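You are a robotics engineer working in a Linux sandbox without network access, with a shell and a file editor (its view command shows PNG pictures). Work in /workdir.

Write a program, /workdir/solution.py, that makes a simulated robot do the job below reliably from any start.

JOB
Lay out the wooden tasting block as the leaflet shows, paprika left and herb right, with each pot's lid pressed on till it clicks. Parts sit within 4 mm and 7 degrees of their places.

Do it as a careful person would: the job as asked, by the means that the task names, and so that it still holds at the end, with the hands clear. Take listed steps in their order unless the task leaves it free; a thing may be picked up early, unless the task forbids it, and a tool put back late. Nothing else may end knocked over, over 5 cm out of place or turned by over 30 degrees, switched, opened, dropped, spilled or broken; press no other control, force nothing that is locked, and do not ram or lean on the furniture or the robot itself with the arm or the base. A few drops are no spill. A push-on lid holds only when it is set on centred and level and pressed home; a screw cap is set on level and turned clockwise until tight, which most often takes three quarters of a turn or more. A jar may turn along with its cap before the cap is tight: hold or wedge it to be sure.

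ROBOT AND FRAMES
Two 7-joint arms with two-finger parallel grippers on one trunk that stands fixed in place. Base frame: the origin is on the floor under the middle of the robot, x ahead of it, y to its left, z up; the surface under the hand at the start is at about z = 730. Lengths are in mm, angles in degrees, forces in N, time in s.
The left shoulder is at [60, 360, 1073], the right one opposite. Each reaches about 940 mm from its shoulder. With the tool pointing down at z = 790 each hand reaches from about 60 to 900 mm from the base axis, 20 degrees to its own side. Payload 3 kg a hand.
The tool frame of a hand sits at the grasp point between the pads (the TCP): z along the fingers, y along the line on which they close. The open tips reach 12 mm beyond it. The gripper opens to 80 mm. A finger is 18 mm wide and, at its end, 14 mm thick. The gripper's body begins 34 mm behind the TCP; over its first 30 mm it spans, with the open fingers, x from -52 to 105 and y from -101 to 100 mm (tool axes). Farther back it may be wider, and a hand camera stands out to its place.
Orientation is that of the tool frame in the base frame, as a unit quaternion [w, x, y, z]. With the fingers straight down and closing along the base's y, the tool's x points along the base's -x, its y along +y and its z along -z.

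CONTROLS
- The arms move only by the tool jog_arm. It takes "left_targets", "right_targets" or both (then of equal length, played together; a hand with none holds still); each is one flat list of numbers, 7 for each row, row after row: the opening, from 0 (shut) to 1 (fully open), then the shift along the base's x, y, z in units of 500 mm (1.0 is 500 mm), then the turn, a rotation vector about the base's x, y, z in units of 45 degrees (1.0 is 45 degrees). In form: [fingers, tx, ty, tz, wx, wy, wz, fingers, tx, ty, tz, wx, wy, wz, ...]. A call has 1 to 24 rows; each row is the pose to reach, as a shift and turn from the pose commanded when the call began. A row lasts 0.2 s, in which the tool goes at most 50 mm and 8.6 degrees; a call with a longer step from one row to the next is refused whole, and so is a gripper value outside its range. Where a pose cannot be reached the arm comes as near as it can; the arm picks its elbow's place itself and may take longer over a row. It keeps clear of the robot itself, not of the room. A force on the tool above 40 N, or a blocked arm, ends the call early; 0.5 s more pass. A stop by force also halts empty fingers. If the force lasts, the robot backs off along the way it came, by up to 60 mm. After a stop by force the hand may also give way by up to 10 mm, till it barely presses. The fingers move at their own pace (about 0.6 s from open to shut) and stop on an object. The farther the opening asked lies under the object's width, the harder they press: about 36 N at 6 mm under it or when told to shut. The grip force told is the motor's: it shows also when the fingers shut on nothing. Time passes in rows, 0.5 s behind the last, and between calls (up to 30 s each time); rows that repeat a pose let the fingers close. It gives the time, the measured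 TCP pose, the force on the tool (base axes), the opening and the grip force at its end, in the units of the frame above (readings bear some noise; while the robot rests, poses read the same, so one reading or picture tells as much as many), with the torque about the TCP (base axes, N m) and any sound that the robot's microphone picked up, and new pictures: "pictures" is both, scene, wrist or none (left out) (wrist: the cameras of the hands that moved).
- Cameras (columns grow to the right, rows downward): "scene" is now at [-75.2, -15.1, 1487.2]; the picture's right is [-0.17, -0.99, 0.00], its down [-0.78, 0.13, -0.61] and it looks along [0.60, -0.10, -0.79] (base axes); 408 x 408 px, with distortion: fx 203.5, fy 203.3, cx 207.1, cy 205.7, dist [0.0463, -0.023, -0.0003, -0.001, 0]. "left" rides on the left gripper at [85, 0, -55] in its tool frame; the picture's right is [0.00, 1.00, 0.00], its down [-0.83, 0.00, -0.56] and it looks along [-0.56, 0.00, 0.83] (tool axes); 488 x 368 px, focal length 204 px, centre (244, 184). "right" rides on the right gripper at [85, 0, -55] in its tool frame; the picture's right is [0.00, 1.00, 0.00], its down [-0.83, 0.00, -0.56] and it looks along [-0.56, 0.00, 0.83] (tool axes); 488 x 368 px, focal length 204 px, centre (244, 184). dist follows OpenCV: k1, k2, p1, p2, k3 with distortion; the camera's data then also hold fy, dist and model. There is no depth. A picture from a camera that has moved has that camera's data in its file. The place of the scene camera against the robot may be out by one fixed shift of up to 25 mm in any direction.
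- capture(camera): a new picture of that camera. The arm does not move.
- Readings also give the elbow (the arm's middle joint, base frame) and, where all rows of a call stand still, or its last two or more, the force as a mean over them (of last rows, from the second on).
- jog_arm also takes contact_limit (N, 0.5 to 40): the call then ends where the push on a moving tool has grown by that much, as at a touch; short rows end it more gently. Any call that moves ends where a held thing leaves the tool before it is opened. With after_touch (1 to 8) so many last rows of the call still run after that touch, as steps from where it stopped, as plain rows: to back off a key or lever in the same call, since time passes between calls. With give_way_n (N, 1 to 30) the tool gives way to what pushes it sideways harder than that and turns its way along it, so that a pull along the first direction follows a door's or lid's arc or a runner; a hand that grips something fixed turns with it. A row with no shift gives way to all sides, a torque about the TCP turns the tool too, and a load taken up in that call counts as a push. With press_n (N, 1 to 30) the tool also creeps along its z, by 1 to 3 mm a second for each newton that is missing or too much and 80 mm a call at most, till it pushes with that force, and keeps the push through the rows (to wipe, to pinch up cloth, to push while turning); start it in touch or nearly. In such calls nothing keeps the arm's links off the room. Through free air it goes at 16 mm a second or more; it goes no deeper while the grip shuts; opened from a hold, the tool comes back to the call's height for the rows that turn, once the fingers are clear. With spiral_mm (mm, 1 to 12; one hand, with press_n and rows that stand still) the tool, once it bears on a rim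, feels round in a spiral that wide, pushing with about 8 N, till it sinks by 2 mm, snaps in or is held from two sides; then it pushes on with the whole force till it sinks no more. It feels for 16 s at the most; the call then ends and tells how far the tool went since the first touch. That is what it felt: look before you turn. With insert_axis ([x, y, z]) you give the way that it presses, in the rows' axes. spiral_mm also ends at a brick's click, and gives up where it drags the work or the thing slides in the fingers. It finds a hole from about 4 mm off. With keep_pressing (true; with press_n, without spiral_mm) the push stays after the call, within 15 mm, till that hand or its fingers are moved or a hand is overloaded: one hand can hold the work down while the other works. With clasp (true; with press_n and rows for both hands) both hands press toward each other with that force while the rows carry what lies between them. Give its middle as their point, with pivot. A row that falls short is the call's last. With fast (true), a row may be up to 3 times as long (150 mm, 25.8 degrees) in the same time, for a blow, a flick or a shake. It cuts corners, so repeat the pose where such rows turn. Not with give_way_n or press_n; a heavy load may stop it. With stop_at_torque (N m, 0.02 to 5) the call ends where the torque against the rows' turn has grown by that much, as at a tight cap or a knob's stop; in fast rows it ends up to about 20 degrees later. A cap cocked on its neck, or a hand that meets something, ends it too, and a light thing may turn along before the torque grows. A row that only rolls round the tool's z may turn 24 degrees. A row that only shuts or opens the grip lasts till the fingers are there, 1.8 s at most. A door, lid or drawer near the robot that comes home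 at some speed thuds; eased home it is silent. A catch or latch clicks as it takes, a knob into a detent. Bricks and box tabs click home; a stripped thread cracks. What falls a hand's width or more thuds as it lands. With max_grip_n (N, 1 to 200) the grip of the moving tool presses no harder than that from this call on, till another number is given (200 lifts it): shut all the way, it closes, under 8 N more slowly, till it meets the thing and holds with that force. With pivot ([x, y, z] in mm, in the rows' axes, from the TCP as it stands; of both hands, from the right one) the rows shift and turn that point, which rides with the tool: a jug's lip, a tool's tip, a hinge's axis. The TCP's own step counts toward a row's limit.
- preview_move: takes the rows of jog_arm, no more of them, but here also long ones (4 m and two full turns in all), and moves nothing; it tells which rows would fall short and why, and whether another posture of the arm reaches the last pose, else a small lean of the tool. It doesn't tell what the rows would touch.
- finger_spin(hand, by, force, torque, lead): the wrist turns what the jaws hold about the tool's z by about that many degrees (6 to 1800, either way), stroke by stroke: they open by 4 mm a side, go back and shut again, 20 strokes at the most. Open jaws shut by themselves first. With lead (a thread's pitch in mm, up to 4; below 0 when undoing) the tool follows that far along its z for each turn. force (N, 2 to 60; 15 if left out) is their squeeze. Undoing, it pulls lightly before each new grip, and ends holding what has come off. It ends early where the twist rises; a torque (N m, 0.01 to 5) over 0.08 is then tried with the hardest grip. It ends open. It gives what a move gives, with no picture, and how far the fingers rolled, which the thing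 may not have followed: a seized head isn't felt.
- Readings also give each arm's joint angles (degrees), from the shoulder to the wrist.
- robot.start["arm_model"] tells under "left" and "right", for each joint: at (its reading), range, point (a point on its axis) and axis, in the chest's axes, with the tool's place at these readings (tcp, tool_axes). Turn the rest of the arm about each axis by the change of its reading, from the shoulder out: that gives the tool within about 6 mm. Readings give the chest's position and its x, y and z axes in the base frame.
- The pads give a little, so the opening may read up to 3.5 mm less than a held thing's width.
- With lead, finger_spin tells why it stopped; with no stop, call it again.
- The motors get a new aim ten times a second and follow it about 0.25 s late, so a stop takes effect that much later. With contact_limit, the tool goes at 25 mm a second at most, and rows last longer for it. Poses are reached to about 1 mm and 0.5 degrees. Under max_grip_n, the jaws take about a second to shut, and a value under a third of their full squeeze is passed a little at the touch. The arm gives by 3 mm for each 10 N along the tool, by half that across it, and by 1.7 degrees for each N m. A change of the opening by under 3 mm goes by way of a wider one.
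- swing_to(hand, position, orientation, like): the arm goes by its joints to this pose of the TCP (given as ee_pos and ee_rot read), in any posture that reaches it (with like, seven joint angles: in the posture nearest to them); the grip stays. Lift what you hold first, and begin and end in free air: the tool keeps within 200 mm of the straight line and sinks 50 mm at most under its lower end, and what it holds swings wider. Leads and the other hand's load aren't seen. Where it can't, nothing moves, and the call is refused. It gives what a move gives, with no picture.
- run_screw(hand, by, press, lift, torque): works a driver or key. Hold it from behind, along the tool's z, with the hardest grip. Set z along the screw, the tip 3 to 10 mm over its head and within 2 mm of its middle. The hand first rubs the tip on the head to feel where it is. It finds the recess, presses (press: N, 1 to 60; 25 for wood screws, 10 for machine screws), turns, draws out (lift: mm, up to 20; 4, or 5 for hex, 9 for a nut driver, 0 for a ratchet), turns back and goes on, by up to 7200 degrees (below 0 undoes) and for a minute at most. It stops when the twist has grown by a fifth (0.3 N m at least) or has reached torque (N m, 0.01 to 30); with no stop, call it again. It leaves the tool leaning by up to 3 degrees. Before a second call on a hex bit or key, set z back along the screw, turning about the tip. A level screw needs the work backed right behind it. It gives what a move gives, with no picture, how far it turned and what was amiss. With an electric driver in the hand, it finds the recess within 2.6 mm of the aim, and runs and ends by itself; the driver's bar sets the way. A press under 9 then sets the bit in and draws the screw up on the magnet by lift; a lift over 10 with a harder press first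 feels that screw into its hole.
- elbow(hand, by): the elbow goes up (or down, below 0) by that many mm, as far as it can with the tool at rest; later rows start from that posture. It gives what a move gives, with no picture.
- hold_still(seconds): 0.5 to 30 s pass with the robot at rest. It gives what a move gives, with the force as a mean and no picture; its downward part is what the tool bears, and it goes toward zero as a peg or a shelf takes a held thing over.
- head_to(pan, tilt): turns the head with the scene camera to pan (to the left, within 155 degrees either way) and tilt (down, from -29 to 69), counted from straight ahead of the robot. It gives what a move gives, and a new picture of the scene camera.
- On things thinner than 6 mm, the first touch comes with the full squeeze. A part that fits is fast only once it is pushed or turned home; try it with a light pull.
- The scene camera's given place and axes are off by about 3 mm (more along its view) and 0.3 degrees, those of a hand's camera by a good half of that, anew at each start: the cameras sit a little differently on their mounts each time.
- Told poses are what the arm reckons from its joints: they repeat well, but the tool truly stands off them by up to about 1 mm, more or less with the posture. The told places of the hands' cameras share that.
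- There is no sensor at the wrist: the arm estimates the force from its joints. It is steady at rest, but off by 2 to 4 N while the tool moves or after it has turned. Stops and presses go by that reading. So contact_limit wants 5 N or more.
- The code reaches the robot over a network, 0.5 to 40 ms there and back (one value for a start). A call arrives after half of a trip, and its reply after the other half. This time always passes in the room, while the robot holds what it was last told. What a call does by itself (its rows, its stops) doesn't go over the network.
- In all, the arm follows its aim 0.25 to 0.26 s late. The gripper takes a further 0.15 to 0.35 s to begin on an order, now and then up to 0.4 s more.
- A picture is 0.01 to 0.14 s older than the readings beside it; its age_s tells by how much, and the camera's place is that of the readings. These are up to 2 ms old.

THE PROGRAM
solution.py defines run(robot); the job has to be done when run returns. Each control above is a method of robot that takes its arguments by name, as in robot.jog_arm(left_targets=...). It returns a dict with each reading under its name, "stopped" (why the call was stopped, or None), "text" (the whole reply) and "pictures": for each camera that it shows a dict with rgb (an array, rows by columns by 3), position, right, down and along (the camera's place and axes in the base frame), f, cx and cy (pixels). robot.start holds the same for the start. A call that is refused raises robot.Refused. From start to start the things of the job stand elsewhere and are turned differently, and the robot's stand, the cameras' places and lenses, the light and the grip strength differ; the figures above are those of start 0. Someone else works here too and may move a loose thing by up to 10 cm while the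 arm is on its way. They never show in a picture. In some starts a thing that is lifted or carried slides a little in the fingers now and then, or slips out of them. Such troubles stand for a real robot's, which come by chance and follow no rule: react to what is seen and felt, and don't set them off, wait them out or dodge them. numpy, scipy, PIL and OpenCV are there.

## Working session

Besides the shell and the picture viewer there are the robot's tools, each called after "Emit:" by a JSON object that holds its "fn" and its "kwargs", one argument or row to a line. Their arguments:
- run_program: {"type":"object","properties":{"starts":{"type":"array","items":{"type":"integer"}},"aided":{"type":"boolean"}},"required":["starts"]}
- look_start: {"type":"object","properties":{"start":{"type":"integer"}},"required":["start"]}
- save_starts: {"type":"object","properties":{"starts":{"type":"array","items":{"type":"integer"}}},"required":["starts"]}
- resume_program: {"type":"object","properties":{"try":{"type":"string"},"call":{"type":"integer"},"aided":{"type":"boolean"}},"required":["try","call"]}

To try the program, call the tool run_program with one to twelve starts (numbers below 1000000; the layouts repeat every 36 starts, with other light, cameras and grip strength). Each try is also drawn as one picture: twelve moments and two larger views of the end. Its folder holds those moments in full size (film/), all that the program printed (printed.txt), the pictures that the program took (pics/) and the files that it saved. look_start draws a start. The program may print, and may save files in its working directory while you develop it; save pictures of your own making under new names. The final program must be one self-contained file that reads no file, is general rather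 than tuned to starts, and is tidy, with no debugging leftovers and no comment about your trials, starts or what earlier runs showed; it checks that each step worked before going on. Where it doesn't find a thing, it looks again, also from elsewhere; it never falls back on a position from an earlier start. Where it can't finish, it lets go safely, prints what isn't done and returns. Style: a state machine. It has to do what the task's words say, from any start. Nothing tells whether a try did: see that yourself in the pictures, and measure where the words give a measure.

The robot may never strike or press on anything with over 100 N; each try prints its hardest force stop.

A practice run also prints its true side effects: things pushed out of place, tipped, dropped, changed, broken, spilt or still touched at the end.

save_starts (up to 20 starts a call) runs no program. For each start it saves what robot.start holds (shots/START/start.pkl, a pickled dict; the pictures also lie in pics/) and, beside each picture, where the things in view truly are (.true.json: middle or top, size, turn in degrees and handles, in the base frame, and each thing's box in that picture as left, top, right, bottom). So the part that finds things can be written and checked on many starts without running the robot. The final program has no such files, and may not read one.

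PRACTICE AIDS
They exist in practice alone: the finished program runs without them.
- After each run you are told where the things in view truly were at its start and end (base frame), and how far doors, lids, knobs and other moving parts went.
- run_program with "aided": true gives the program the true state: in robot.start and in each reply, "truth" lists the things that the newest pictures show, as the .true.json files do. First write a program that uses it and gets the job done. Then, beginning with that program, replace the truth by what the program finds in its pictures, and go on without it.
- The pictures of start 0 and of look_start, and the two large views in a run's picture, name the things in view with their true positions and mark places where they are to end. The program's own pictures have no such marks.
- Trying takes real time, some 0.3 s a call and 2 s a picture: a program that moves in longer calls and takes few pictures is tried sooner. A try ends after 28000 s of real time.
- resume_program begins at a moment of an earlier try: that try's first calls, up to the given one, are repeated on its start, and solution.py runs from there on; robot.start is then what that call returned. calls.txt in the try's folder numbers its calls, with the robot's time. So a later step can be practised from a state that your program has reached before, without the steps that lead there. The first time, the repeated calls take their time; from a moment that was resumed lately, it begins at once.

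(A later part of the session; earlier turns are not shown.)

```bash
cd /workdir; ls; ls src tmp | head -120; wc -l src/*.py; cat tmp/mk.sh; ls runs | tail -20
```

```text
pics
runs
shots
solution.py
src
start0
tmp
src:
a_geometry.py
b_motion.py
c_plan.py
d_vision.py
e_scene.py
f_job.py

tmp:
aided1.py
an.py
b1.py
build.py
c_019_start19.pkl
c_019_start3.pkl
c_019_start4.pkl
c_019_start6.pkl
c_019_start7.pkl
c_019_start8.pkl
ca.py
cal0.py
cl.py
col.py
d1.py
d2.py
d3.py
d4.py
d5.py
d6.py
d7.py
d8.py
dev.py
drop.py
dropfix.py
e1.py
e2.py
e3.py
e4.py
ed.py
endv.py
ev.py
f0.py
g1.py
g2.py
g3.py
g4.py
g5.py
geo.py
h1.py
ikfit.py
l1.py
l2.py
lib.py
m.py
mk.sh
mkdrop.sh
mounts.pkl
mv.py
nn.sh
o1.txt
o2.txt
off.py
p0.py
p1.py
p2.py
p3.py
p4.py
p5.py
probe.py
q1.py
q2.pkl
q2.py
r1.py
r2.py
r3.py
rv.py
s0_left.png
s0_right.png
s1.py
s2.py
s3.py
s4.py
s5.py
scenes0.png
scenes1.png
scenes2.png
solution_030.py
src_v1
src_v2
src_v3
st.py
st2.py
sv.py
t1.py
t2.py
t3.py
t4.py
t5.py
t6.py
t7.py
t8.py
t9.py
tip.py
truth.py
v.png
v.py
w.png
w1.py
x1.py
x2.py
x3.py
zoom.py
  288 src/a_geometry.py
  188 src/b_motion.py
  309 src/c_plan.py
  425 src/d_vision.py
  280 src/e_scene.py
  470 src/f_job.py
 1960 total
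cd /workdir && python3 tmp/build.py src/a_geometry.py src/b_motion.py src/d_vision.py src/e_scene.py src/c_plan.py src/f_job.py $1 && python3 -c "import solution" && wc -l solution.py; rm -rf /workdir/__pycache__
030_start289
030_start297
030_start313
030_start314
030_start317
031_start274
031_start282
031_start283
031_start284
031_start286
031_start287
031_start297
031_start314
032_start287
033_start259
033_start264
033_start274
033_start282
033_start283
033_start287
```

```bash
cd /workdir; grep "lean\|TIPPING\|SIGHT\|STRAIGHTEN\|touch 6" runs/033_*/notes.txt | cut -c1-220 | head -120
```

```text
runs/033_start259/notes.txt: 601.3 #407   TIPPING [(np.float64(-22.0), np.float64(7.5)), (np.float64(48.0), np.float64(7.5)), (np.float64(-74.0), np.float64(-7.5))]
runs/033_start259/notes.txt: 601.3 #407 STRAIGHTEN pic 82
runs/033_start259/notes.txt: 609.0 #412     touch 6 left 0.1 op 3.2
runs/033_start259/notes.txt: 612.5 #414 STRAIGHTEN pic 82
runs/033_start259/notes.txt: 621.9 #420     touch 6 left 0.2 op 3.2
runs/033_start259/notes.txt: 625.4 #422 STRAIGHTEN pic 82
runs/033_start259/notes.txt: 634.2 #428     touch 6 left 0.4 op 3.2
runs/033_start259/notes.txt: 637.7 #430 SIGHT pic 82
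runs/033_start259/notes.txt: 647.3 #440     lean paprika cracker -22.0 4.0 true [3]
runs/033_start259/notes.txt: 647.3 #440     lean paprika cracker -48.0 0.5 true [0]
runs/033_start259/notes.txt: 647.3 #440     lean paprika cracker -74.0 -7.0 true [7]
runs/033_start259/notes.txt: 654.5 #449     lean herb cracker 48.0 3.0 true [3]
runs/033_start259/notes.txt: 654.5 #449     lean herb cracker 22.0 0.5 true [0]
runs/033_start259/notes.txt: 654.5 #449     lean herb cracker 74.0 0.0 true [0]
runs/033_start259/notes.txt: 654.5 #449 STRAIGHTEN pic 88
runs/033_start259/notes.txt: 663.6 #454     touch 6 left -0.0 op 3.2
runs/033_start259/notes.txt: 667.1 #456 SIGHT pic 88
runs/033_start259/notes.txt: 676.7 #466     lean paprika cracker -22.0 4.0 true [3]
runs/033_start259/notes.txt: 676.7 #466     lean paprika cracker -48.0 0.5 true [0]
runs/033_start259/notes.txt: 676.7 #466     lean paprika cracker -74.0 1.0 true [0]
runs/033_start259/notes.txt: 683.9 #475     lean herb cracker 48.0 3.0 true [3]
runs/033_start259/notes.txt: 683.9 #475     lean herb cracker 22.0 0.5 true [0]
runs/033_start259/notes.txt: 683.9 #475     lean herb cracker 74.0 0.5 true [0]
runs/033_start264/notes.txt: 632.2 #425   TIPPING [(np.float64(48.0), np.float64(7.5)), (np.float64(22.0), np.float64(7.5)), (np.float64(-48.0), np.float64(7.5))]
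runs/033_start264/notes.txt: 632.2 #425 STRAIGHTEN pic 87
runs/033_start264/notes.txt: 640.9 #430     touch 6 left 0.3 op 3.2
runs/033_start264/notes.txt: 644.3 #432 STRAIGHTEN pic 87
runs/033_start264/notes.txt: 653.4 #438     touch 6 left 0.2 op 3.2
runs/033_start264/notes.txt: 656.8 #440 STRAIGHTEN pic 87
runs/033_start264/notes.txt: 665.6 #446     touch 6 left 0.2 op 3.2
runs/033_start264/notes.txt: 669.2 #448 SIGHT pic 87
runs/033_start264/notes.txt: 679.1 #458     lean paprika cracker -74.0 -1.0 true [0]
runs/033_start264/notes.txt: 679.1 #458     lean paprika cracker -22.0 0.0 true [0]
runs/033_start264/notes.txt: 679.1 #458     lean paprika cracker -48.0 4.5 true [4]
runs/033_start264/notes.txt: 687.1 #467     lean herb cracker 74.0 -2.0 true [0]
runs/033_start264/notes.txt: 687.1 #467     lean herb cracker 48.0 7.5 true [6]
runs/033_start264/notes.txt: 687.1 #467     lean herb cracker 22.0 5.5 true [4]
runs/033_start264/notes.txt: 687.1 #467 STRAIGHTEN pic 93
runs/033_start264/notes.txt: 696.7 #472     touch 6 left 0.2 op 3.2
runs/033_start264/notes.txt: 699.9 #474 STRAIGHTEN pic 93
runs/033_start264/notes.txt: 712.6 #480     touch 6 left 0.1 op 3.2
runs/033_start264/notes.txt: 716.0 #482 STRAIGHTEN pic 93
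runs/033_start264/notes.txt: 728.7 #488     touch 6 left 0.3 op 3.2
runs/033_start264/notes.txt: 731.7 #490 SIGHT pic 93
runs/033_start264/notes.txt: 741.4 #500     lean paprika cracker -74.0 -1.0 true [0]
runs/033_start264/notes.txt: 741.4 #500     lean paprika cracker -22.0 0.0 true [0]
runs/033_start264/notes.txt: 741.4 #500     lean paprika cracker -48.0 -3.5 true [3]
runs/033_start264/notes.txt: 747.8 #509     lean herb cracker 74.0 -1.5 true [0]
runs/033_start264/notes.txt: 747.8 #509     lean herb cracker 48.0 0.5 true [0]
runs/033_start264/notes.txt: 747.8 #509     lean herb cracker 22.0 1.0 true [0]
runs/033_start274/notes.txt: 597.3 #412   TIPPING [(np.float64(22.0), np.float64(7.5)), (np.float64(-74.0), np.float64(-7.5)), (np.float64(-22.0), np.float64(-7.5)), (np.float64(48.0), np.float64(-7.5)), (np.float64(-48.
runs/033_start274/notes.txt: 597.3 #412 STRAIGHTEN pic 87
runs/033_start274/notes.txt: 605.8 #417     touch 6 left 0.3 op 4.4
runs/033_start274/notes.txt: 609.2 #419 STRAIGHTEN pic 87
runs/033_start274/notes.txt: 618.1 #425     touch 6 left 0.1 op 4.4
runs/033_start274/notes.txt: 621.5 #427 STRAIGHTEN pic 87
runs/033_start274/notes.txt: 630.3 #433     touch 6 left -0.0 op 4.4
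runs/033_start274/notes.txt: 633.7 #435 STRAIGHTEN pic 87
runs/033_start274/notes.txt: 642.5 #441     touch 6 left 0.2 op 4.4
runs/033_start274/notes.txt: 645.9 #443 STRAIGHTEN pic 87
runs/033_start274/notes.txt: 654.9 #449     touch 6 left -0.0 op 4.4
runs/033_start274/notes.txt: 658.3 #451 SIGHT pic 87
runs/033_start274/notes.txt: 667.7 #461     lean paprika cracker -74.0 -6.0 true [6]
runs/033_start274/notes.txt: 667.7 #461     lean paprika cracker -22.0 -6.5 true [6]
runs/033_start274/notes.txt: 667.7 #461     lean paprika cracker -48.0 4.5 true [4]
runs/033_start274/notes.txt: 674.4 #470     lean herb cracker 22.0 5.5 true [3]
runs/033_start274/notes.txt: 674.4 #470     lean herb cracker 74.0 -6.0 true [7]
runs/033_start274/notes.txt: 674.4 #470     lean herb cracker 48.0 0.5 true [0]
runs/033_start274/notes.txt: 674.4 #470 STRAIGHTEN pic 93
runs/033_start274/notes.txt: 683.9 #475     touch 6 left 0.2 op 4.4
runs/033_start274/notes.txt: 687.1 #477 STRAIGHTEN pic 93
runs/033_start274/notes.txt: 695.8 #483     touch 6 left 0.2 op 4.4
runs/033_start274/notes.txt: 699.0 #485 STRAIGHTEN pic 93
runs/033_start274/notes.txt: 707.9 #491     touch 6 left 0.2 op 4.4
runs/033_start274/notes.txt: 710.9 #493 STRAIGHTEN pic 93
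runs/033_start274/notes.txt: 719.2 #499     touch 6 left 0.2 op 4.4
runs/033_start274/notes.txt: 722.6 #501 STRAIGHTEN pic 93
runs/033_start274/notes.txt: 731.3 #507     touch 6 left 0.2 op 4.4
runs/033_start274/notes.txt: 734.5 #509 SIGHT pic 93
runs/033_start274/notes.txt: 743.9 #519     lean paprika cracker -74.0 -7.0 true [7]
runs/033_start274/notes.txt: 743.9 #519     lean paprika cracker -22.0 1.0 true [0]
runs/033_start274/notes.txt: 743.9 #519     lean paprika cracker -48.0 0.0 true [0]
runs/033_start274/notes.txt: 750.4 #528     lean herb cracker 22.0 -1.5 true [3]
runs/033_start274/notes.txt: 750.4 #528     lean herb cracker 74.0 0.0 true [0]
runs/033_start274/notes.txt: 750.4 #528     lean herb cracker 48.0 0.0 true [0]
runs/033_start274/notes.txt: 750.4 #528 STRAIGHTEN pic 99
runs/033_start274/notes.txt: 759.3 #533     touch 6 left 0.2 op 4.4
runs/033_start274/notes.txt: 762.7 #535 SIGHT pic 99
runs/033_start274/notes.txt: 772.1 #545     lean paprika cracker -74.0 1.0 true [0]
runs/033_start274/notes.txt: 772.1 #545     lean paprika cracker -22.0 1.0 true [0]
runs/033_start274/notes.txt: 772.1 #545     lean paprika cracker -48.0 0.0 true [0]
runs/033_start274/notes.txt: 778.6 #554     lean herb cracker 22.0 -1.5 true [3]
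runs/033_start274/notes.txt: 778.6 #554     lean herb cracker 74.0 0.0 true [0]
runs/033_start274/notes.txt: 778.6 #554     lean herb cracker 48.0 0.5 true [0]
runs/033_start282/notes.txt: 628.8 #424   TIPPING [(np.float64(48.0), np.float64(7.5)), (np.float64(-74.0), np.float64(-7.5)), (np.float64(-22.0), np.float64(-7.5)), (np.float64(22.0), np.float64(7.5)), (np.float64(-48.0
runs/033_start282/notes.txt: 628.8 #424 STRAIGHTEN pic 87
runs/033_start282/notes.txt: 638.8 #429     touch 6 left 0.5 op 3.1
runs/033_start282/notes.txt: 642.2 #431 STRAIGHTEN pic 87
runs/033_start282/notes.txt: 654.9 #437     touch 6 left 0.3 op 3.1
runs/033_start282/notes.txt: 658.3 #439 STRAIGHTEN pic 87
runs/033_start282/notes.txt: 670.8 #445     touch 6 left 0.4 op 3.1
runs/033_start282/notes.txt: 674.1 #447 STRAIGHTEN pic 87
runs/033_start282/notes.txt: 683.1 #453     touch 6 left 0.5 op 3.1
runs/033_start282/notes.txt: 686.5 #455 STRAIGHTEN pic 87
runs/033_start282/notes.txt: 698.9 #461     touch 6 left 0.4 op 3.1
runs/033_start282/notes.txt: 702.3 #463 SIGHT pic 87
runs/033_start282/notes.txt: 712.0 #473     lean paprika cracker -74.0 4.0 true [4]
runs/033_start282/notes.txt: 712.0 #473     lean paprika cracker -22.0 -5.0 true [4]
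runs/033_start282/notes.txt: 712.0 #473     lean paprika cracker -48.0 5.5 true [5]
runs/033_start282/notes.txt: 719.5 #482     lean herb cracker 48.0 5.0 true [6]
runs/033_start282/notes.txt: 719.5 #482     lean herb cracker 74.0 -1.5 true [0]
runs/033_start282/notes.txt: 719.5 #482     lean herb cracker 22.0 2.5 true [0]
runs/033_start282/notes.txt: 719.5 #482 STRAIGHTEN pic 93
runs/033_start282/notes.txt: 729.5 #487     touch 6 left 0.4 op 3.1
runs/033_start282/notes.txt: 732.5 #489 STRAIGHTEN pic 93
runs/033_start282/notes.txt: 745.1 #495     touch 6 left 0.6 op 3.1
runs/033_start282/notes.txt: 748.3 #497 STRAIGHTEN pic 93
runs/033_start282/notes.txt: 757.0 #503     touch 6 left 0.6 op 3.1
runs/033_start282/notes.txt: 760.0 #505 SIGHT pic 93
runs/033_start282/notes.txt: 773.9 #515     lean paprika cracker -74.0 4.0 true [4]
```

```bash
cd /workdir; cat src/a_geometry.py src/b_motion.py
```

```text
"""Lay out the cracker tasting block as its leaflet shows.

Lengths are in mm and angles in degrees. A pose is a 4 x 4 matrix. A part's frame has its origin in the
middle of its foot; the frame of the block or of a holder has it in the middle of the top face, with x to
the right and y to the back as the leaflet draws them.
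"""
from collections import Counter
from copy import copy
from dataclasses import dataclass, field, replace
from enum import Enum, auto
from itertools import product

import cv2
import numpy as np
from scipy.ndimage import gaussian_filter1d, maximum_filter, maximum_filter1d
from scipy.spatial.transform import Rotation

HANDS = ("left", "right")
FLAVOURS = ("paprika", "herb")

# ---------------------------------------------------------------------------------------------- the set

TABLE_Z, BOARD_Z = 730.0, 740.0
BOARD_SIZE = (720.0, 320.0)
BLOCK_SIZE = (260.0, 150.0, 24.0)
HOLDER_SIZE = (170.0, 75.0, 20.0)
THIN, ROUND = ("cracker", "sign", "spoon"), ("pot", "lid")

# Openings in the block's herb half (the paprika half mirrors it) and in a holder: x, y, width, length.
BLOCK_OPENINGS = {"cracker": [(22, 35, 4.6, 56.6), (48, 35, 4.6, 56.6), (74, 35, 4.6, 56.6)],
                  "sign": [(108, 35, 15.2, 5.2)], "pot": [(45, -38, 45.7, 45.7)], "spoon": [(104, -38, 9.2, 9.2)]}
HOLDER_OPENINGS = {"cracker": [(-67, 0, 4.6, 56.6), (-39, 0, 4.6, 56.6), (-11, 0, 4.6, 56.6)],
                   "sign": [(34, 18, 15.2, 5.2)], "spoon": [(67, -18, 9.2, 9.2)]}
# How deep a part goes into the block or a holder, and a lid on to its pot.
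DEPTH = {"block": 18.0, "holder": 16.0, "pot": 7.0}

# The leaflet's steps after the first, which is the block itself.
STEPS = [("cracker", "paprika"), ("cracker", "herb"), ("sign", "paprika"), ("sign", "herb"), ("pot", "paprika"),
         ("pot", "herb"), ("lid", "paprika"), ("lid", "herb"), ("spoon", "paprika"), ("spoon", "herb")]


# ---------------------------------------------------------------------------------------------- poses

def turn(axis, angle):
    pose = np.eye(4)
    pose[:3, :3] = Rotation.from_euler(axis, angle, degrees=True).as_matrix()
    return pose


def shift(x=0.0, y=0.0, z=0.0):
    pose = np.eye(4)
    pose[:3, 3] = x, y, z
    return pose


def planar(x, y, z, yaw):
    return shift(x, y, z) @ turn("z", yaw)


def inverse(pose):
    return np.linalg.inv(pose)


def apply(pose, points):
    return np.asarray(points, float) @ pose[:3, :3].T + pose[:3, 3]


def unit(vectors):
    return vectors / np.maximum(np.linalg.norm(vectors, axis=-1, keepdims=True), 1e-9)


def wrap(angle):
    return (angle + 180.0) % 360.0 - 180.0


def yaw_of(pose):
    return np.degrees(np.arctan2(pose[1, 0], pose[0, 0]))


def rotation_between(start, end):
    return Rotation.from_matrix(end[:3, :3] @ start[:3, :3].T).as_rotvec(degrees=True)


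def angle_between(start, end):
    return float(np.linalg.norm(rotation_between(start, end)))


def lean_of(pose):
    return np.degrees(np.arccos(np.clip(pose[2, 2], -1, 1)))


def distance(a, b):
    return float(np.linalg.norm(a[:3, 3] - b[:3, 3]))


def tool_pose(position, yaw=0.0, tilt=0.0, bank=0.0):
    """Fingers down, with the camera behind them when facing along yaw; tilt swings the tips ahead, bank aside."""
    return shift(*position) @ turn("ZXY", [yaw, bank, 180.0 - tilt])


def tool_angles(pose):
    yaw, bank, pitch = Rotation.from_matrix(pose[:3, :3]).as_euler("ZXY", degrees=True)
    return yaw, wrap(180.0 - pitch), bank


def box_points(low, high, spacing=5.0):
    """Points on the faces of a box."""
    axes = [np.linspace(a, b, int(np.ceil((b - a) / spacing)) + 1) for a, b in zip(low, high)]
    grid = np.stack(np.meshgrid(*axes, indexing="ij"), -1).reshape(-1, 3)
    return grid[(np.isclose(grid, low) | np.isclose(grid, high)).any(1)]


def cylinder_points(radius, low, high, spacing=4.0):
    angles = np.linspace(0, 2 * np.pi, max(8, int(2 * np.pi * radius / spacing)), endpoint=False)
    ring = np.c_[np.cos(angles), np.sin(angles), np.zeros_like(angles)] * radius
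    return np.vstack([ring + [0, 0, z] for z in np.linspace(low, high, int((high - low) / spacing) + 2)])


def slab_box(size):
    return (-size[0] / 2, -size[1] / 2, -size[2]), (size[0] / 2, size[1] / 2, 0)


# Each kind of thing as boxes (low and high corner), and as the points that a hand must keep clear of.
HEIGHT = {"cracker": 67.0, "sign": 64.0, "spoon": 82.0, "pot": 38.0, "lid": 11.5}
RADIUS = {"pot": 21.8, "lid": 25.3}
BOXES = {"board": [], "block": [slab_box(BLOCK_SIZE)], "holder": [slab_box(HOLDER_SIZE)],
         "cracker": [((-1.6, -27, 0), (1.6, 27, 67))],
         "sign": [((-7, -2, 0), (7, 2, 40)), ((-21, -2, 40), (21, 2, 64))],
         "spoon": [((-4, -4, 0), (4, 4, 58)), ((-10.5, -4, 60), (10.5, 3, 76)), ((-4, -4, 76), (4, 0, 82))],
         "pot": [((-20, -20, 0), (20, 20, 38))], "lid": [((-24, -24, 0), (24, 24, 12))]}
SHAPES = {"cracker": [((-1.4, -23, 0.5), (1.4, 23, 5)), ((-1.4, -26.5, 5), (1.4, 26.5, 62)), ((-1.4, -23, 62), (1.4, 23, 66.5))],
          "sign": BOXES["sign"],
          "spoon": [((-3.2, -3.2, 0), (3.2, 3.2, 58)), ((-9, -2.5, 58), (9, 2.5, 77)), ((-5, -2, 77), (5, 2, 82))]}
# The leaflet leans behind the board: its pose in the board's frame, and its box.
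LEAFLET = shift(0, 174, -10) @ turn("x", 63.3), (-215, 0, 0), (215, 300, 0)
POINTS = {"board": apply(LEAFLET[0], box_points(*LEAFLET[1:], 10.0)), "pot": cylinder_points(22, 0, 38), "lid": cylinder_points(25.5, 0, 12),
          **{kind: box_points(*BOXES[kind][0], 7.0) for kind in ("block", "holder")},
          **{kind: np.vstack([box_points(*box, 4.0) for box in BOXES[kind]]) for kind in THIN}}


def overturned(kind):
    """A part's pose when it is turned end for end, in the frame that it had before."""
    return shift(z=HEIGHT[kind]) @ turn("x" if kind == "cracker" else "y", 180)


# ---------------------------------------------------------------------------------------------- the arms

def gripper_boxes(opening):
    """The hand as boxes in the tool frame: low corners, high corners, and how many of them are fingers."""
    half = opening / 2
    fingers = [((-9.5, half, -8), (9.5, half + 14.5, 12)), ((-10, half + 6, -12), (10, half + 17.5, -8)),
               ((-11, half + 8, -17), (11, half + 21, -12)), ((-13, half + 9, -34), (13, half + 27, -17))]
    fingers += [((a[0], -b[1], a[2]), (b[0], -a[1], b[2])) for a, b in fingers]
    body = [((-19, -102, -52), (19, 102, -34)), ((-31, -105, -125), (31, 105, -50)),
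            ((72, -19, -86), (108, 19, -46)), ((25, -9, -102), (80, 9, -64)), ((-54, -19, -88), (-28, 19, -42)),
            ((-75, -75, -270), (75, 75, -115))]
    low, high = np.array(fingers + body, float).transpose(1, 0, 2)
    return low, high, len(fingers)


def gripper_points(opening):
    low, high, count = gripper_boxes(opening)
    return np.vstack([box_points(*box, 6.0 if i < count else 15.0) for i, box in enumerate(zip(low, high))])


def box_gaps(points, low, high):
    """The distance from each box to the nearest point."""
    if not len(points):
        return np.full(len(low), np.inf)
    outside = np.maximum(low[:, None] - points, points - high[:, None])
    return (np.linalg.norm(np.maximum(outside, 0), axis=2) + np.minimum(outside.max(2), 0)).min(1)


def gripper_gaps(pose, opening, points, floor=-np.inf):
    """The room that the fingers and the body of a hand leave to the points, and the body to the floor."""
    low, high, count = gripper_boxes(opening)
    local = apply(inverse(pose), points)
    gaps = box_gaps(local[(np.abs(local[:, :2]) < 140).all(1) & (local[:, 2] < 45)], low, high)
    up = pose[2, :3]
    lowest = pose[2, 3] + np.minimum(low * up, high * up).sum(1)
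    return gaps[:count].min(), min(gaps[count:].min(), lowest[count:].min() - floor)


class Kinematics:
    """One arm's joints. Postures keep the elbow swung inward, away from the walls and shelves."""

    SWIVEL = 22.0

    def __init__(self, model, chest):
        self.rest = np.array(model["at"], float)
        self.limits = np.array(model["range"], float)
        self.points = apply(chest, model["point"])
        self.axes = unit(np.array(model["axis"], float) @ chest[:3, :3].T)
        self.tool = shift(*apply(chest, model["tcp"]))
        self.tool[:3, :3] = chest[:3, :3] @ Rotation.from_matrix(np.array(model["tool_axes"]).T).as_matrix()
        self.shoulder = self.points[0]
        self.inward = -np.sign(self.shoulder[1])
        self.solved = {}
        wrist = self.points[4] - self.tool[:3, 3]
        self.wrist_back = -wrist @ self.tool[:3, 2]
        self.wrist_aside = np.sqrt(wrist @ wrist - self.wrist_back ** 2)
        self.span = np.linalg.norm(self.points[3] - self.shoulder) + np.linalg.norm(self.points[4] - self.points[3])

    def spare_reach(self, pose):
        """How far the arm is from being fully stretched at this pose."""
        direction = pose[:3, 2]
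        home = self.shoulder - pose[:3, 3] + self.wrist_back * direction
        return self.span - np.linalg.norm(home - self.wrist_aside * unit(home - (home @ direction) * direction))

    def drawn_in(self, pose):
        """A pose, moved toward the shoulder as far as it takes to reach it with a bent elbow."""
        return shift(*unit(self.shoulder - pose[:3, 3])[:2] * 1.2 * max(0.0, 20 - self.spare_reach(pose))) @ pose

    def forward(self, joints):
        """The tool's pose, and each joint's point and axis."""
        turns = Rotation.from_rotvec(self.axes * (joints - self.rest)[:, None], degrees=True).as_matrix()
        chain, link = np.eye(4), np.eye(4)
        points, axes = np.empty((7, 3)), np.empty((7, 3))
        for i, (point, rotation) in enumerate(zip(self.points, turns)):
            points[i], axes[i] = chain[:3, :3] @ point + chain[:3, 3], chain[:3, :3] @ self.axes[i]
            link[:3, :3], link[:3, 3] = rotation, point - rotation @ point
            chain = chain @ link
        return chain @ self.tool, points, axes

    def elbow_axes(self, wrist):
        along = unit(wrist - self.shoulder)
        side = unit(np.cross([0, 0, 1.0], along))
        return side * self.inward, np.cross(along, side)

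    def swivel(self, joints):
        _, points, _ = self.forward(joints)
        side, up = self.elbow_axes(points[4])
        return np.degrees(np.arctan2((points[3] - self.shoulder) @ side, (points[3] - self.shoulder) @ up))

    def solve(self, pose):
        """Joint angles for a pose, or None where it is out of reach."""
        key = tuple(np.round(np.r_[pose[:3, 3], 100 * pose[:3, 2]]))
        if key not in self.solved:
            self.solved[key] = self.aim(pose[:3, 3], pose[:3, 2])
        if self.solved[key] is None:
            return None
        joints = self.solved[key].copy()
        reached, _, axes = self.forward(joints)
        middle = self.limits[6].mean()
        joints[6] = middle + wrap(joints[6] + rotation_between(reached, pose) @ axes[6] - middle)
        return joints

    def aim(self, position, direction):
        """The first six joints bring the fingers to a position and direction; the last only rolls them."""
        ahead = position - self.shoulder
        bearing = np.degrees(np.arctan2(ahead[1] * self.inward, ahead[0]))
        joints = np.array([bearing + 35, 40, -40, 100, 25, 55, 0], float)
        swivel = np.radians(self.SWIVEL)
        for _ in range(40):
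            pose, points, axes = self.forward(joints)
            side, up = self.elbow_axes(points[4])
            normal = side * np.cos(swivel) - up * np.sin(swivel)
            error = np.r_[(position - pose[:3, 3]) / 300, direction - pose[:3, 2],
                          (self.shoulder - points[3]) @ normal / 300]
            if np.abs(error).max() < 5e-4:
                return joints if joints[3] > 30 else None
            share = (points[3] - self.shoulder) @ (points[4] - self.shoulder) / np.sum((points[4] - self.shoulder) ** 2)
            moves = np.cross(axes, points[3] - points) * (np.arange(7) < 3)[:, None]
            moves -= share * np.cross(axes, points[4] - points) * (np.arange(7) < 4)[:, None]
            jacobian = np.c_[np.cross(axes, pose[:3, 3] - points) / 300, np.cross(axes, pose[:3, 2]),
                             moves @ normal / 300][:6].T
            step = np.degrees(np.linalg.solve(jacobian.T @ jacobian + 1e-5 * np.eye(6), jacobian.T @ error))
            joints[:6] += step * min(1.0, 20.0 / np.abs(step).max())
        return None

    def slack(self, joints):
        return np.minimum(joints - self.limits[:, 0], self.limits[:, 1] - joints).min()

    def wrist_gap(self, pose, points):
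        """The room that the wrist's housing, a drum round the sixth axis, leaves to the points."""
        _, centres, axes = self.forward(self.solve(pose))
        offsets = points - centres[4]
        return np.linalg.norm(offsets - np.outer((offsets @ axes[5]).clip(-90, 10), axes[5]), axis=1).min() - 54

    def strain(self, pose):
        """What a pose costs: nothing when it is easy, more near a limit, infinity when out of reach."""
        joints = self.solve(pose) if self.spare_reach(pose) > 3 else None
        if joints is None:
            return np.inf
        slack = self.slack(joints)
        if slack < 10 or joints[3] < 39:
            return np.inf
        return max(0.0, 25 - slack) * 0.6 + max(0.0, 58 - joints[3]) * 0.8
from a_geometry import *

PARKING = {"left": (400.0, 500.0, 910.0), "right": (400.0, -500.0, 910.0)}


class Setback(Exception):
    """A step did not work out as planned."""


class Refusal(Setback):
    """The robot refused a call, and nothing moved."""


class Body:
    """The robot and its newest readings."""

    def __init__(self, robot):
        self.robot = robot
        self.reading = robot.start
        self.clicks = 0
        chest = shift(*robot.start["chest position"])
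        chest[:3, :3] = Rotation.from_matrix(np.array(robot.start["chest axes"]).T).as_matrix()
        self.arms = {name: Arm(self, name, Kinematics(robot.start["arm_model"][name], chest)) for name in HANDS}

    def call(self, control, **arguments):
        try:
            reply = getattr(self.robot, control)(**arguments)
        except self.robot.Refused as refusal:
            raise Refusal(f"{control} was refused: {refusal}") from refusal
        self.reading = {**self.reading, **reply}
        self.clicks += "snap" in str(reply.get("heard"))
        return reply


class Arm:
    """An arm with its hand. The bias corrects the places that it tells, the mount those of its camera."""

    TRAVEL_Z = 910.0

    def __init__(self, body, name, kinematics):
        self.body, self.name, self.kinematics = body, name, kinematics
        self.bias, self.mount = np.eye(4), np.eye(4)
        self.asked_opening = 80.0
        self.aim = self.pose
        self.parking = tool_pose(PARKING[name])

    @property
    def pose(self):
        w, x, y, z = self.body.reading[self.name + "_ee_rot"]
        pose = shift(*self.body.reading[self.name + "_ee_pos"])
        pose[:3, :3] = Rotation.from_quat([x, y, z, w]).as_matrix()
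        return self.bias @ pose

    @property
    def joints(self):
        return np.array(self.body.reading[self.name + "_joint angles"], float)

    @property
    def opening(self):
        return self.body.reading[self.name + "_opening"]

    @property
    def parked(self):
        return distance(self.pose, self.parking) < 10

    def correct(self, bias, mount):
        self.bias, self.aim, self.mount = bias @ self.bias, bias @ self.aim, self.mount @ mount

    def jog(self, poses, **options):
        """Pass through the poses, one a row, in one call. Rows count from the pose last asked for."""
        start, rows = self.aim, []
        for pose in poses:
            rows += [self.asked_opening / 80, *(pose[:3, 3] - start[:3, 3]) / 500, *rotation_between(start, pose) / 45]
        reply = self.body.call("jog_arm", **{self.name + "_targets": [float(v) for v in rows]}, **options)
        if "on the row's line" in (reply["stopped"] or ""):
            along = unit(poses[-1][:3, 3] - start[:3, 3])
            self.aim = shift(*along * (along @ (self.pose[:3, 3] - start[:3, 3]))) @ start
        else:
            self.aim = self.pose if reply["stopped"] or "press_n" in options else poses[-1]
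        return reply

    def line(self, goal, step=25.0, **options):
        """Go straight to a nearby pose; the reply tells whether the move was stopped."""
        start = self.aim
        spin = rotation_between(start, goal)
        count = min(23, int(max(distance(start, goal) / step, np.linalg.norm(spin) / 6)) + 1)
        poses = []
        for share in np.linspace(0, 1, count + 1)[1:]:
            pose = shift(*(start[:3, 3] + share * (goal[:3, 3] - start[:3, 3])))
            pose[:3, :3] = Rotation.from_rotvec(share * spin, degrees=True).as_matrix() @ start[:3, :3]
            poses.append(pose)
        return self.jog(poses + poses[-1:], **options)

    def go(self, goal, step=25.0, **options):
        """Go straight to a nearby pose through free air."""
        for _ in range(2):
            reply = self.line(goal, step, **options)
            if reply["stopped"]:
                raise Setback(f"the {self.name} hand was stopped: {reply['stopped']}")
            if distance(self.pose, goal) < 3:
                return
            self.aim = self.pose
        raise Setback(f"the {self.name} hand fell short")

    def touch(self, goal, force, step=2.5):
        """Go down to a pose, and a little beyond, till the hand bears on something; gives the height left."""
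        reply = self.line(shift(z=-6 - 0.4 * (force - 8)) @ goal, step, contact_limit=force)
        if "left the tool" in (reply["stopped"] or ""):
            raise Setback(f"the {self.name} hand lost its hold")
        return self.pose[2, 3] - goal[2, 3]

    def rise(self, height, step=20.0):
        if self.aim[2, 3] < height - 3:
            self.go(shift(z=height - self.aim[2, 3]) @ self.aim, step)

    def set_opening(self, opening, **options):
        self.asked_opening = opening
        return self.jog([self.aim], **options)

    def swing(self, joints, pose=None):
        pose = self.kinematics.forward(joints)[0] if pose is None else pose
        x, y, z, w = Rotation.from_matrix(pose[:3, :3]).as_quat()
        reply = self.body.call("swing_to", hand=self.name, position=(inverse(self.bias) @ pose)[:3, 3].tolist(),
                               orientation=[float(v) for v in (w, x, y, z)], like=[float(v) for v in joints])
        self.aim = self.pose if reply["stopped"] else pose
        if reply["stopped"]:
            raise Setback(f"the {self.name} arm was stopped: {reply['stopped']}")

    def unfold(self):
        """From any posture to one with the elbow ahead and inward, which all later moves keep."""
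        x, y, z = self.aim[:3, 3]
        if abs(y) > 510:
            self.go(shift(480 - x, 300 * np.sign(y) - y, max(0.0, 960 - z)) @ self.aim)
        self.swing(np.array([15.0 if self.name == "right" else 0.0, 12, 0, 104, 0, 64, 15]))
        self.swing(self.kinematics.solve(self.pose), self.pose)

    def route(self, goal):
        """Poses on the straight way to the goal, turning the way that the wrist allows, and their joint angles."""
        joints = self.kinematics.solve(goal)
        if joints is None:
            raise Setback(f"the {self.name} hand cannot reach that far")
        first, last = (np.r_[pose[:3, 3], tool_angles(pose)] for pose in (self.pose, goal))
        roll = (joints[6] - self.joints[6]) * np.sign(self.kinematics.forward(joints)[2][6, 2])
        last[3] += 360 * round((first[3] + roll - last[3]) / 360)
        poses = [self.kinematics.drawn_in(tool_pose(key[:3], *key[3:])) for key in np.linspace(first, last, 9)[1:-1]]
        return [(pose, self.kinematics.solve(pose)) for pose in poses] + [(goal, joints)]

    def keeps_to(self, way):
        """Whether one swing to the end of a way stays close to all of it."""
        end = way[-1][1]
        for share, (pose, _) in zip(np.linspace(0, 1, len(way) + 1)[1:], way[:-1]):
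            passed = self.kinematics.forward(self.joints + share * (end - self.joints))[0]
            if distance(passed, pose) > 45 or passed[2, 3] < pose[2, 3] - 10 or passed[:3, 2] @ pose[:3, 2] < 0.99:
                return False
        return True

    def follow(self, way):
        while way:
            stops = [i for i, (_, joints) in enumerate(way[:-1])
                     if joints is not None and self.kinematics.slack(joints) > 4 and joints[3] > 45] + [len(way) - 1]
            stop = max((i for i in stops if self.keeps_to(way[:i + 1])), default=stops[0])
            self.swing(way[stop][1], way[stop][0])
            way = way[stop + 1:]

    def travel(self, goal):
        """Up to a height that clears everything, then across to the goal, which lies at least that high.
        The arm comes to rest there, since a picture is a little older than the pose that is told with it."""
        self.rise(self.TRAVEL_Z)
        try:
            self.follow(self.route(goal))
        except Refusal:
            self.unfold()
            self.follow(self.route(goal))
        self.body.call("hold_still", seconds=0.5)

    def above(self, pose):
        return shift(z=max(0.0, self.TRAVEL_Z - pose[2, 3])) @ pose

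    def vantages(self, target, height=925.0):
        """Three poses at one point, as nearly over a target as the arm reaches, that see it from three sides."""
        ahead = target[:2, 3] - self.kinematics.shoulder[:2]
        bearing = np.degrees(np.arctan2(ahead[1], ahead[0]))
        for back in range(15, 600, 15):
            x, y = target[:2, 3] - back * unit(ahead)
            poses = [tool_pose((x, y, height), bearing + side) for side in (-65, 0, 65)]
            if all(self.kinematics.strain(pose) < 8 for pose in poses):
                return poses
        raise Setback(f"the {self.name} hand cannot look there")
```

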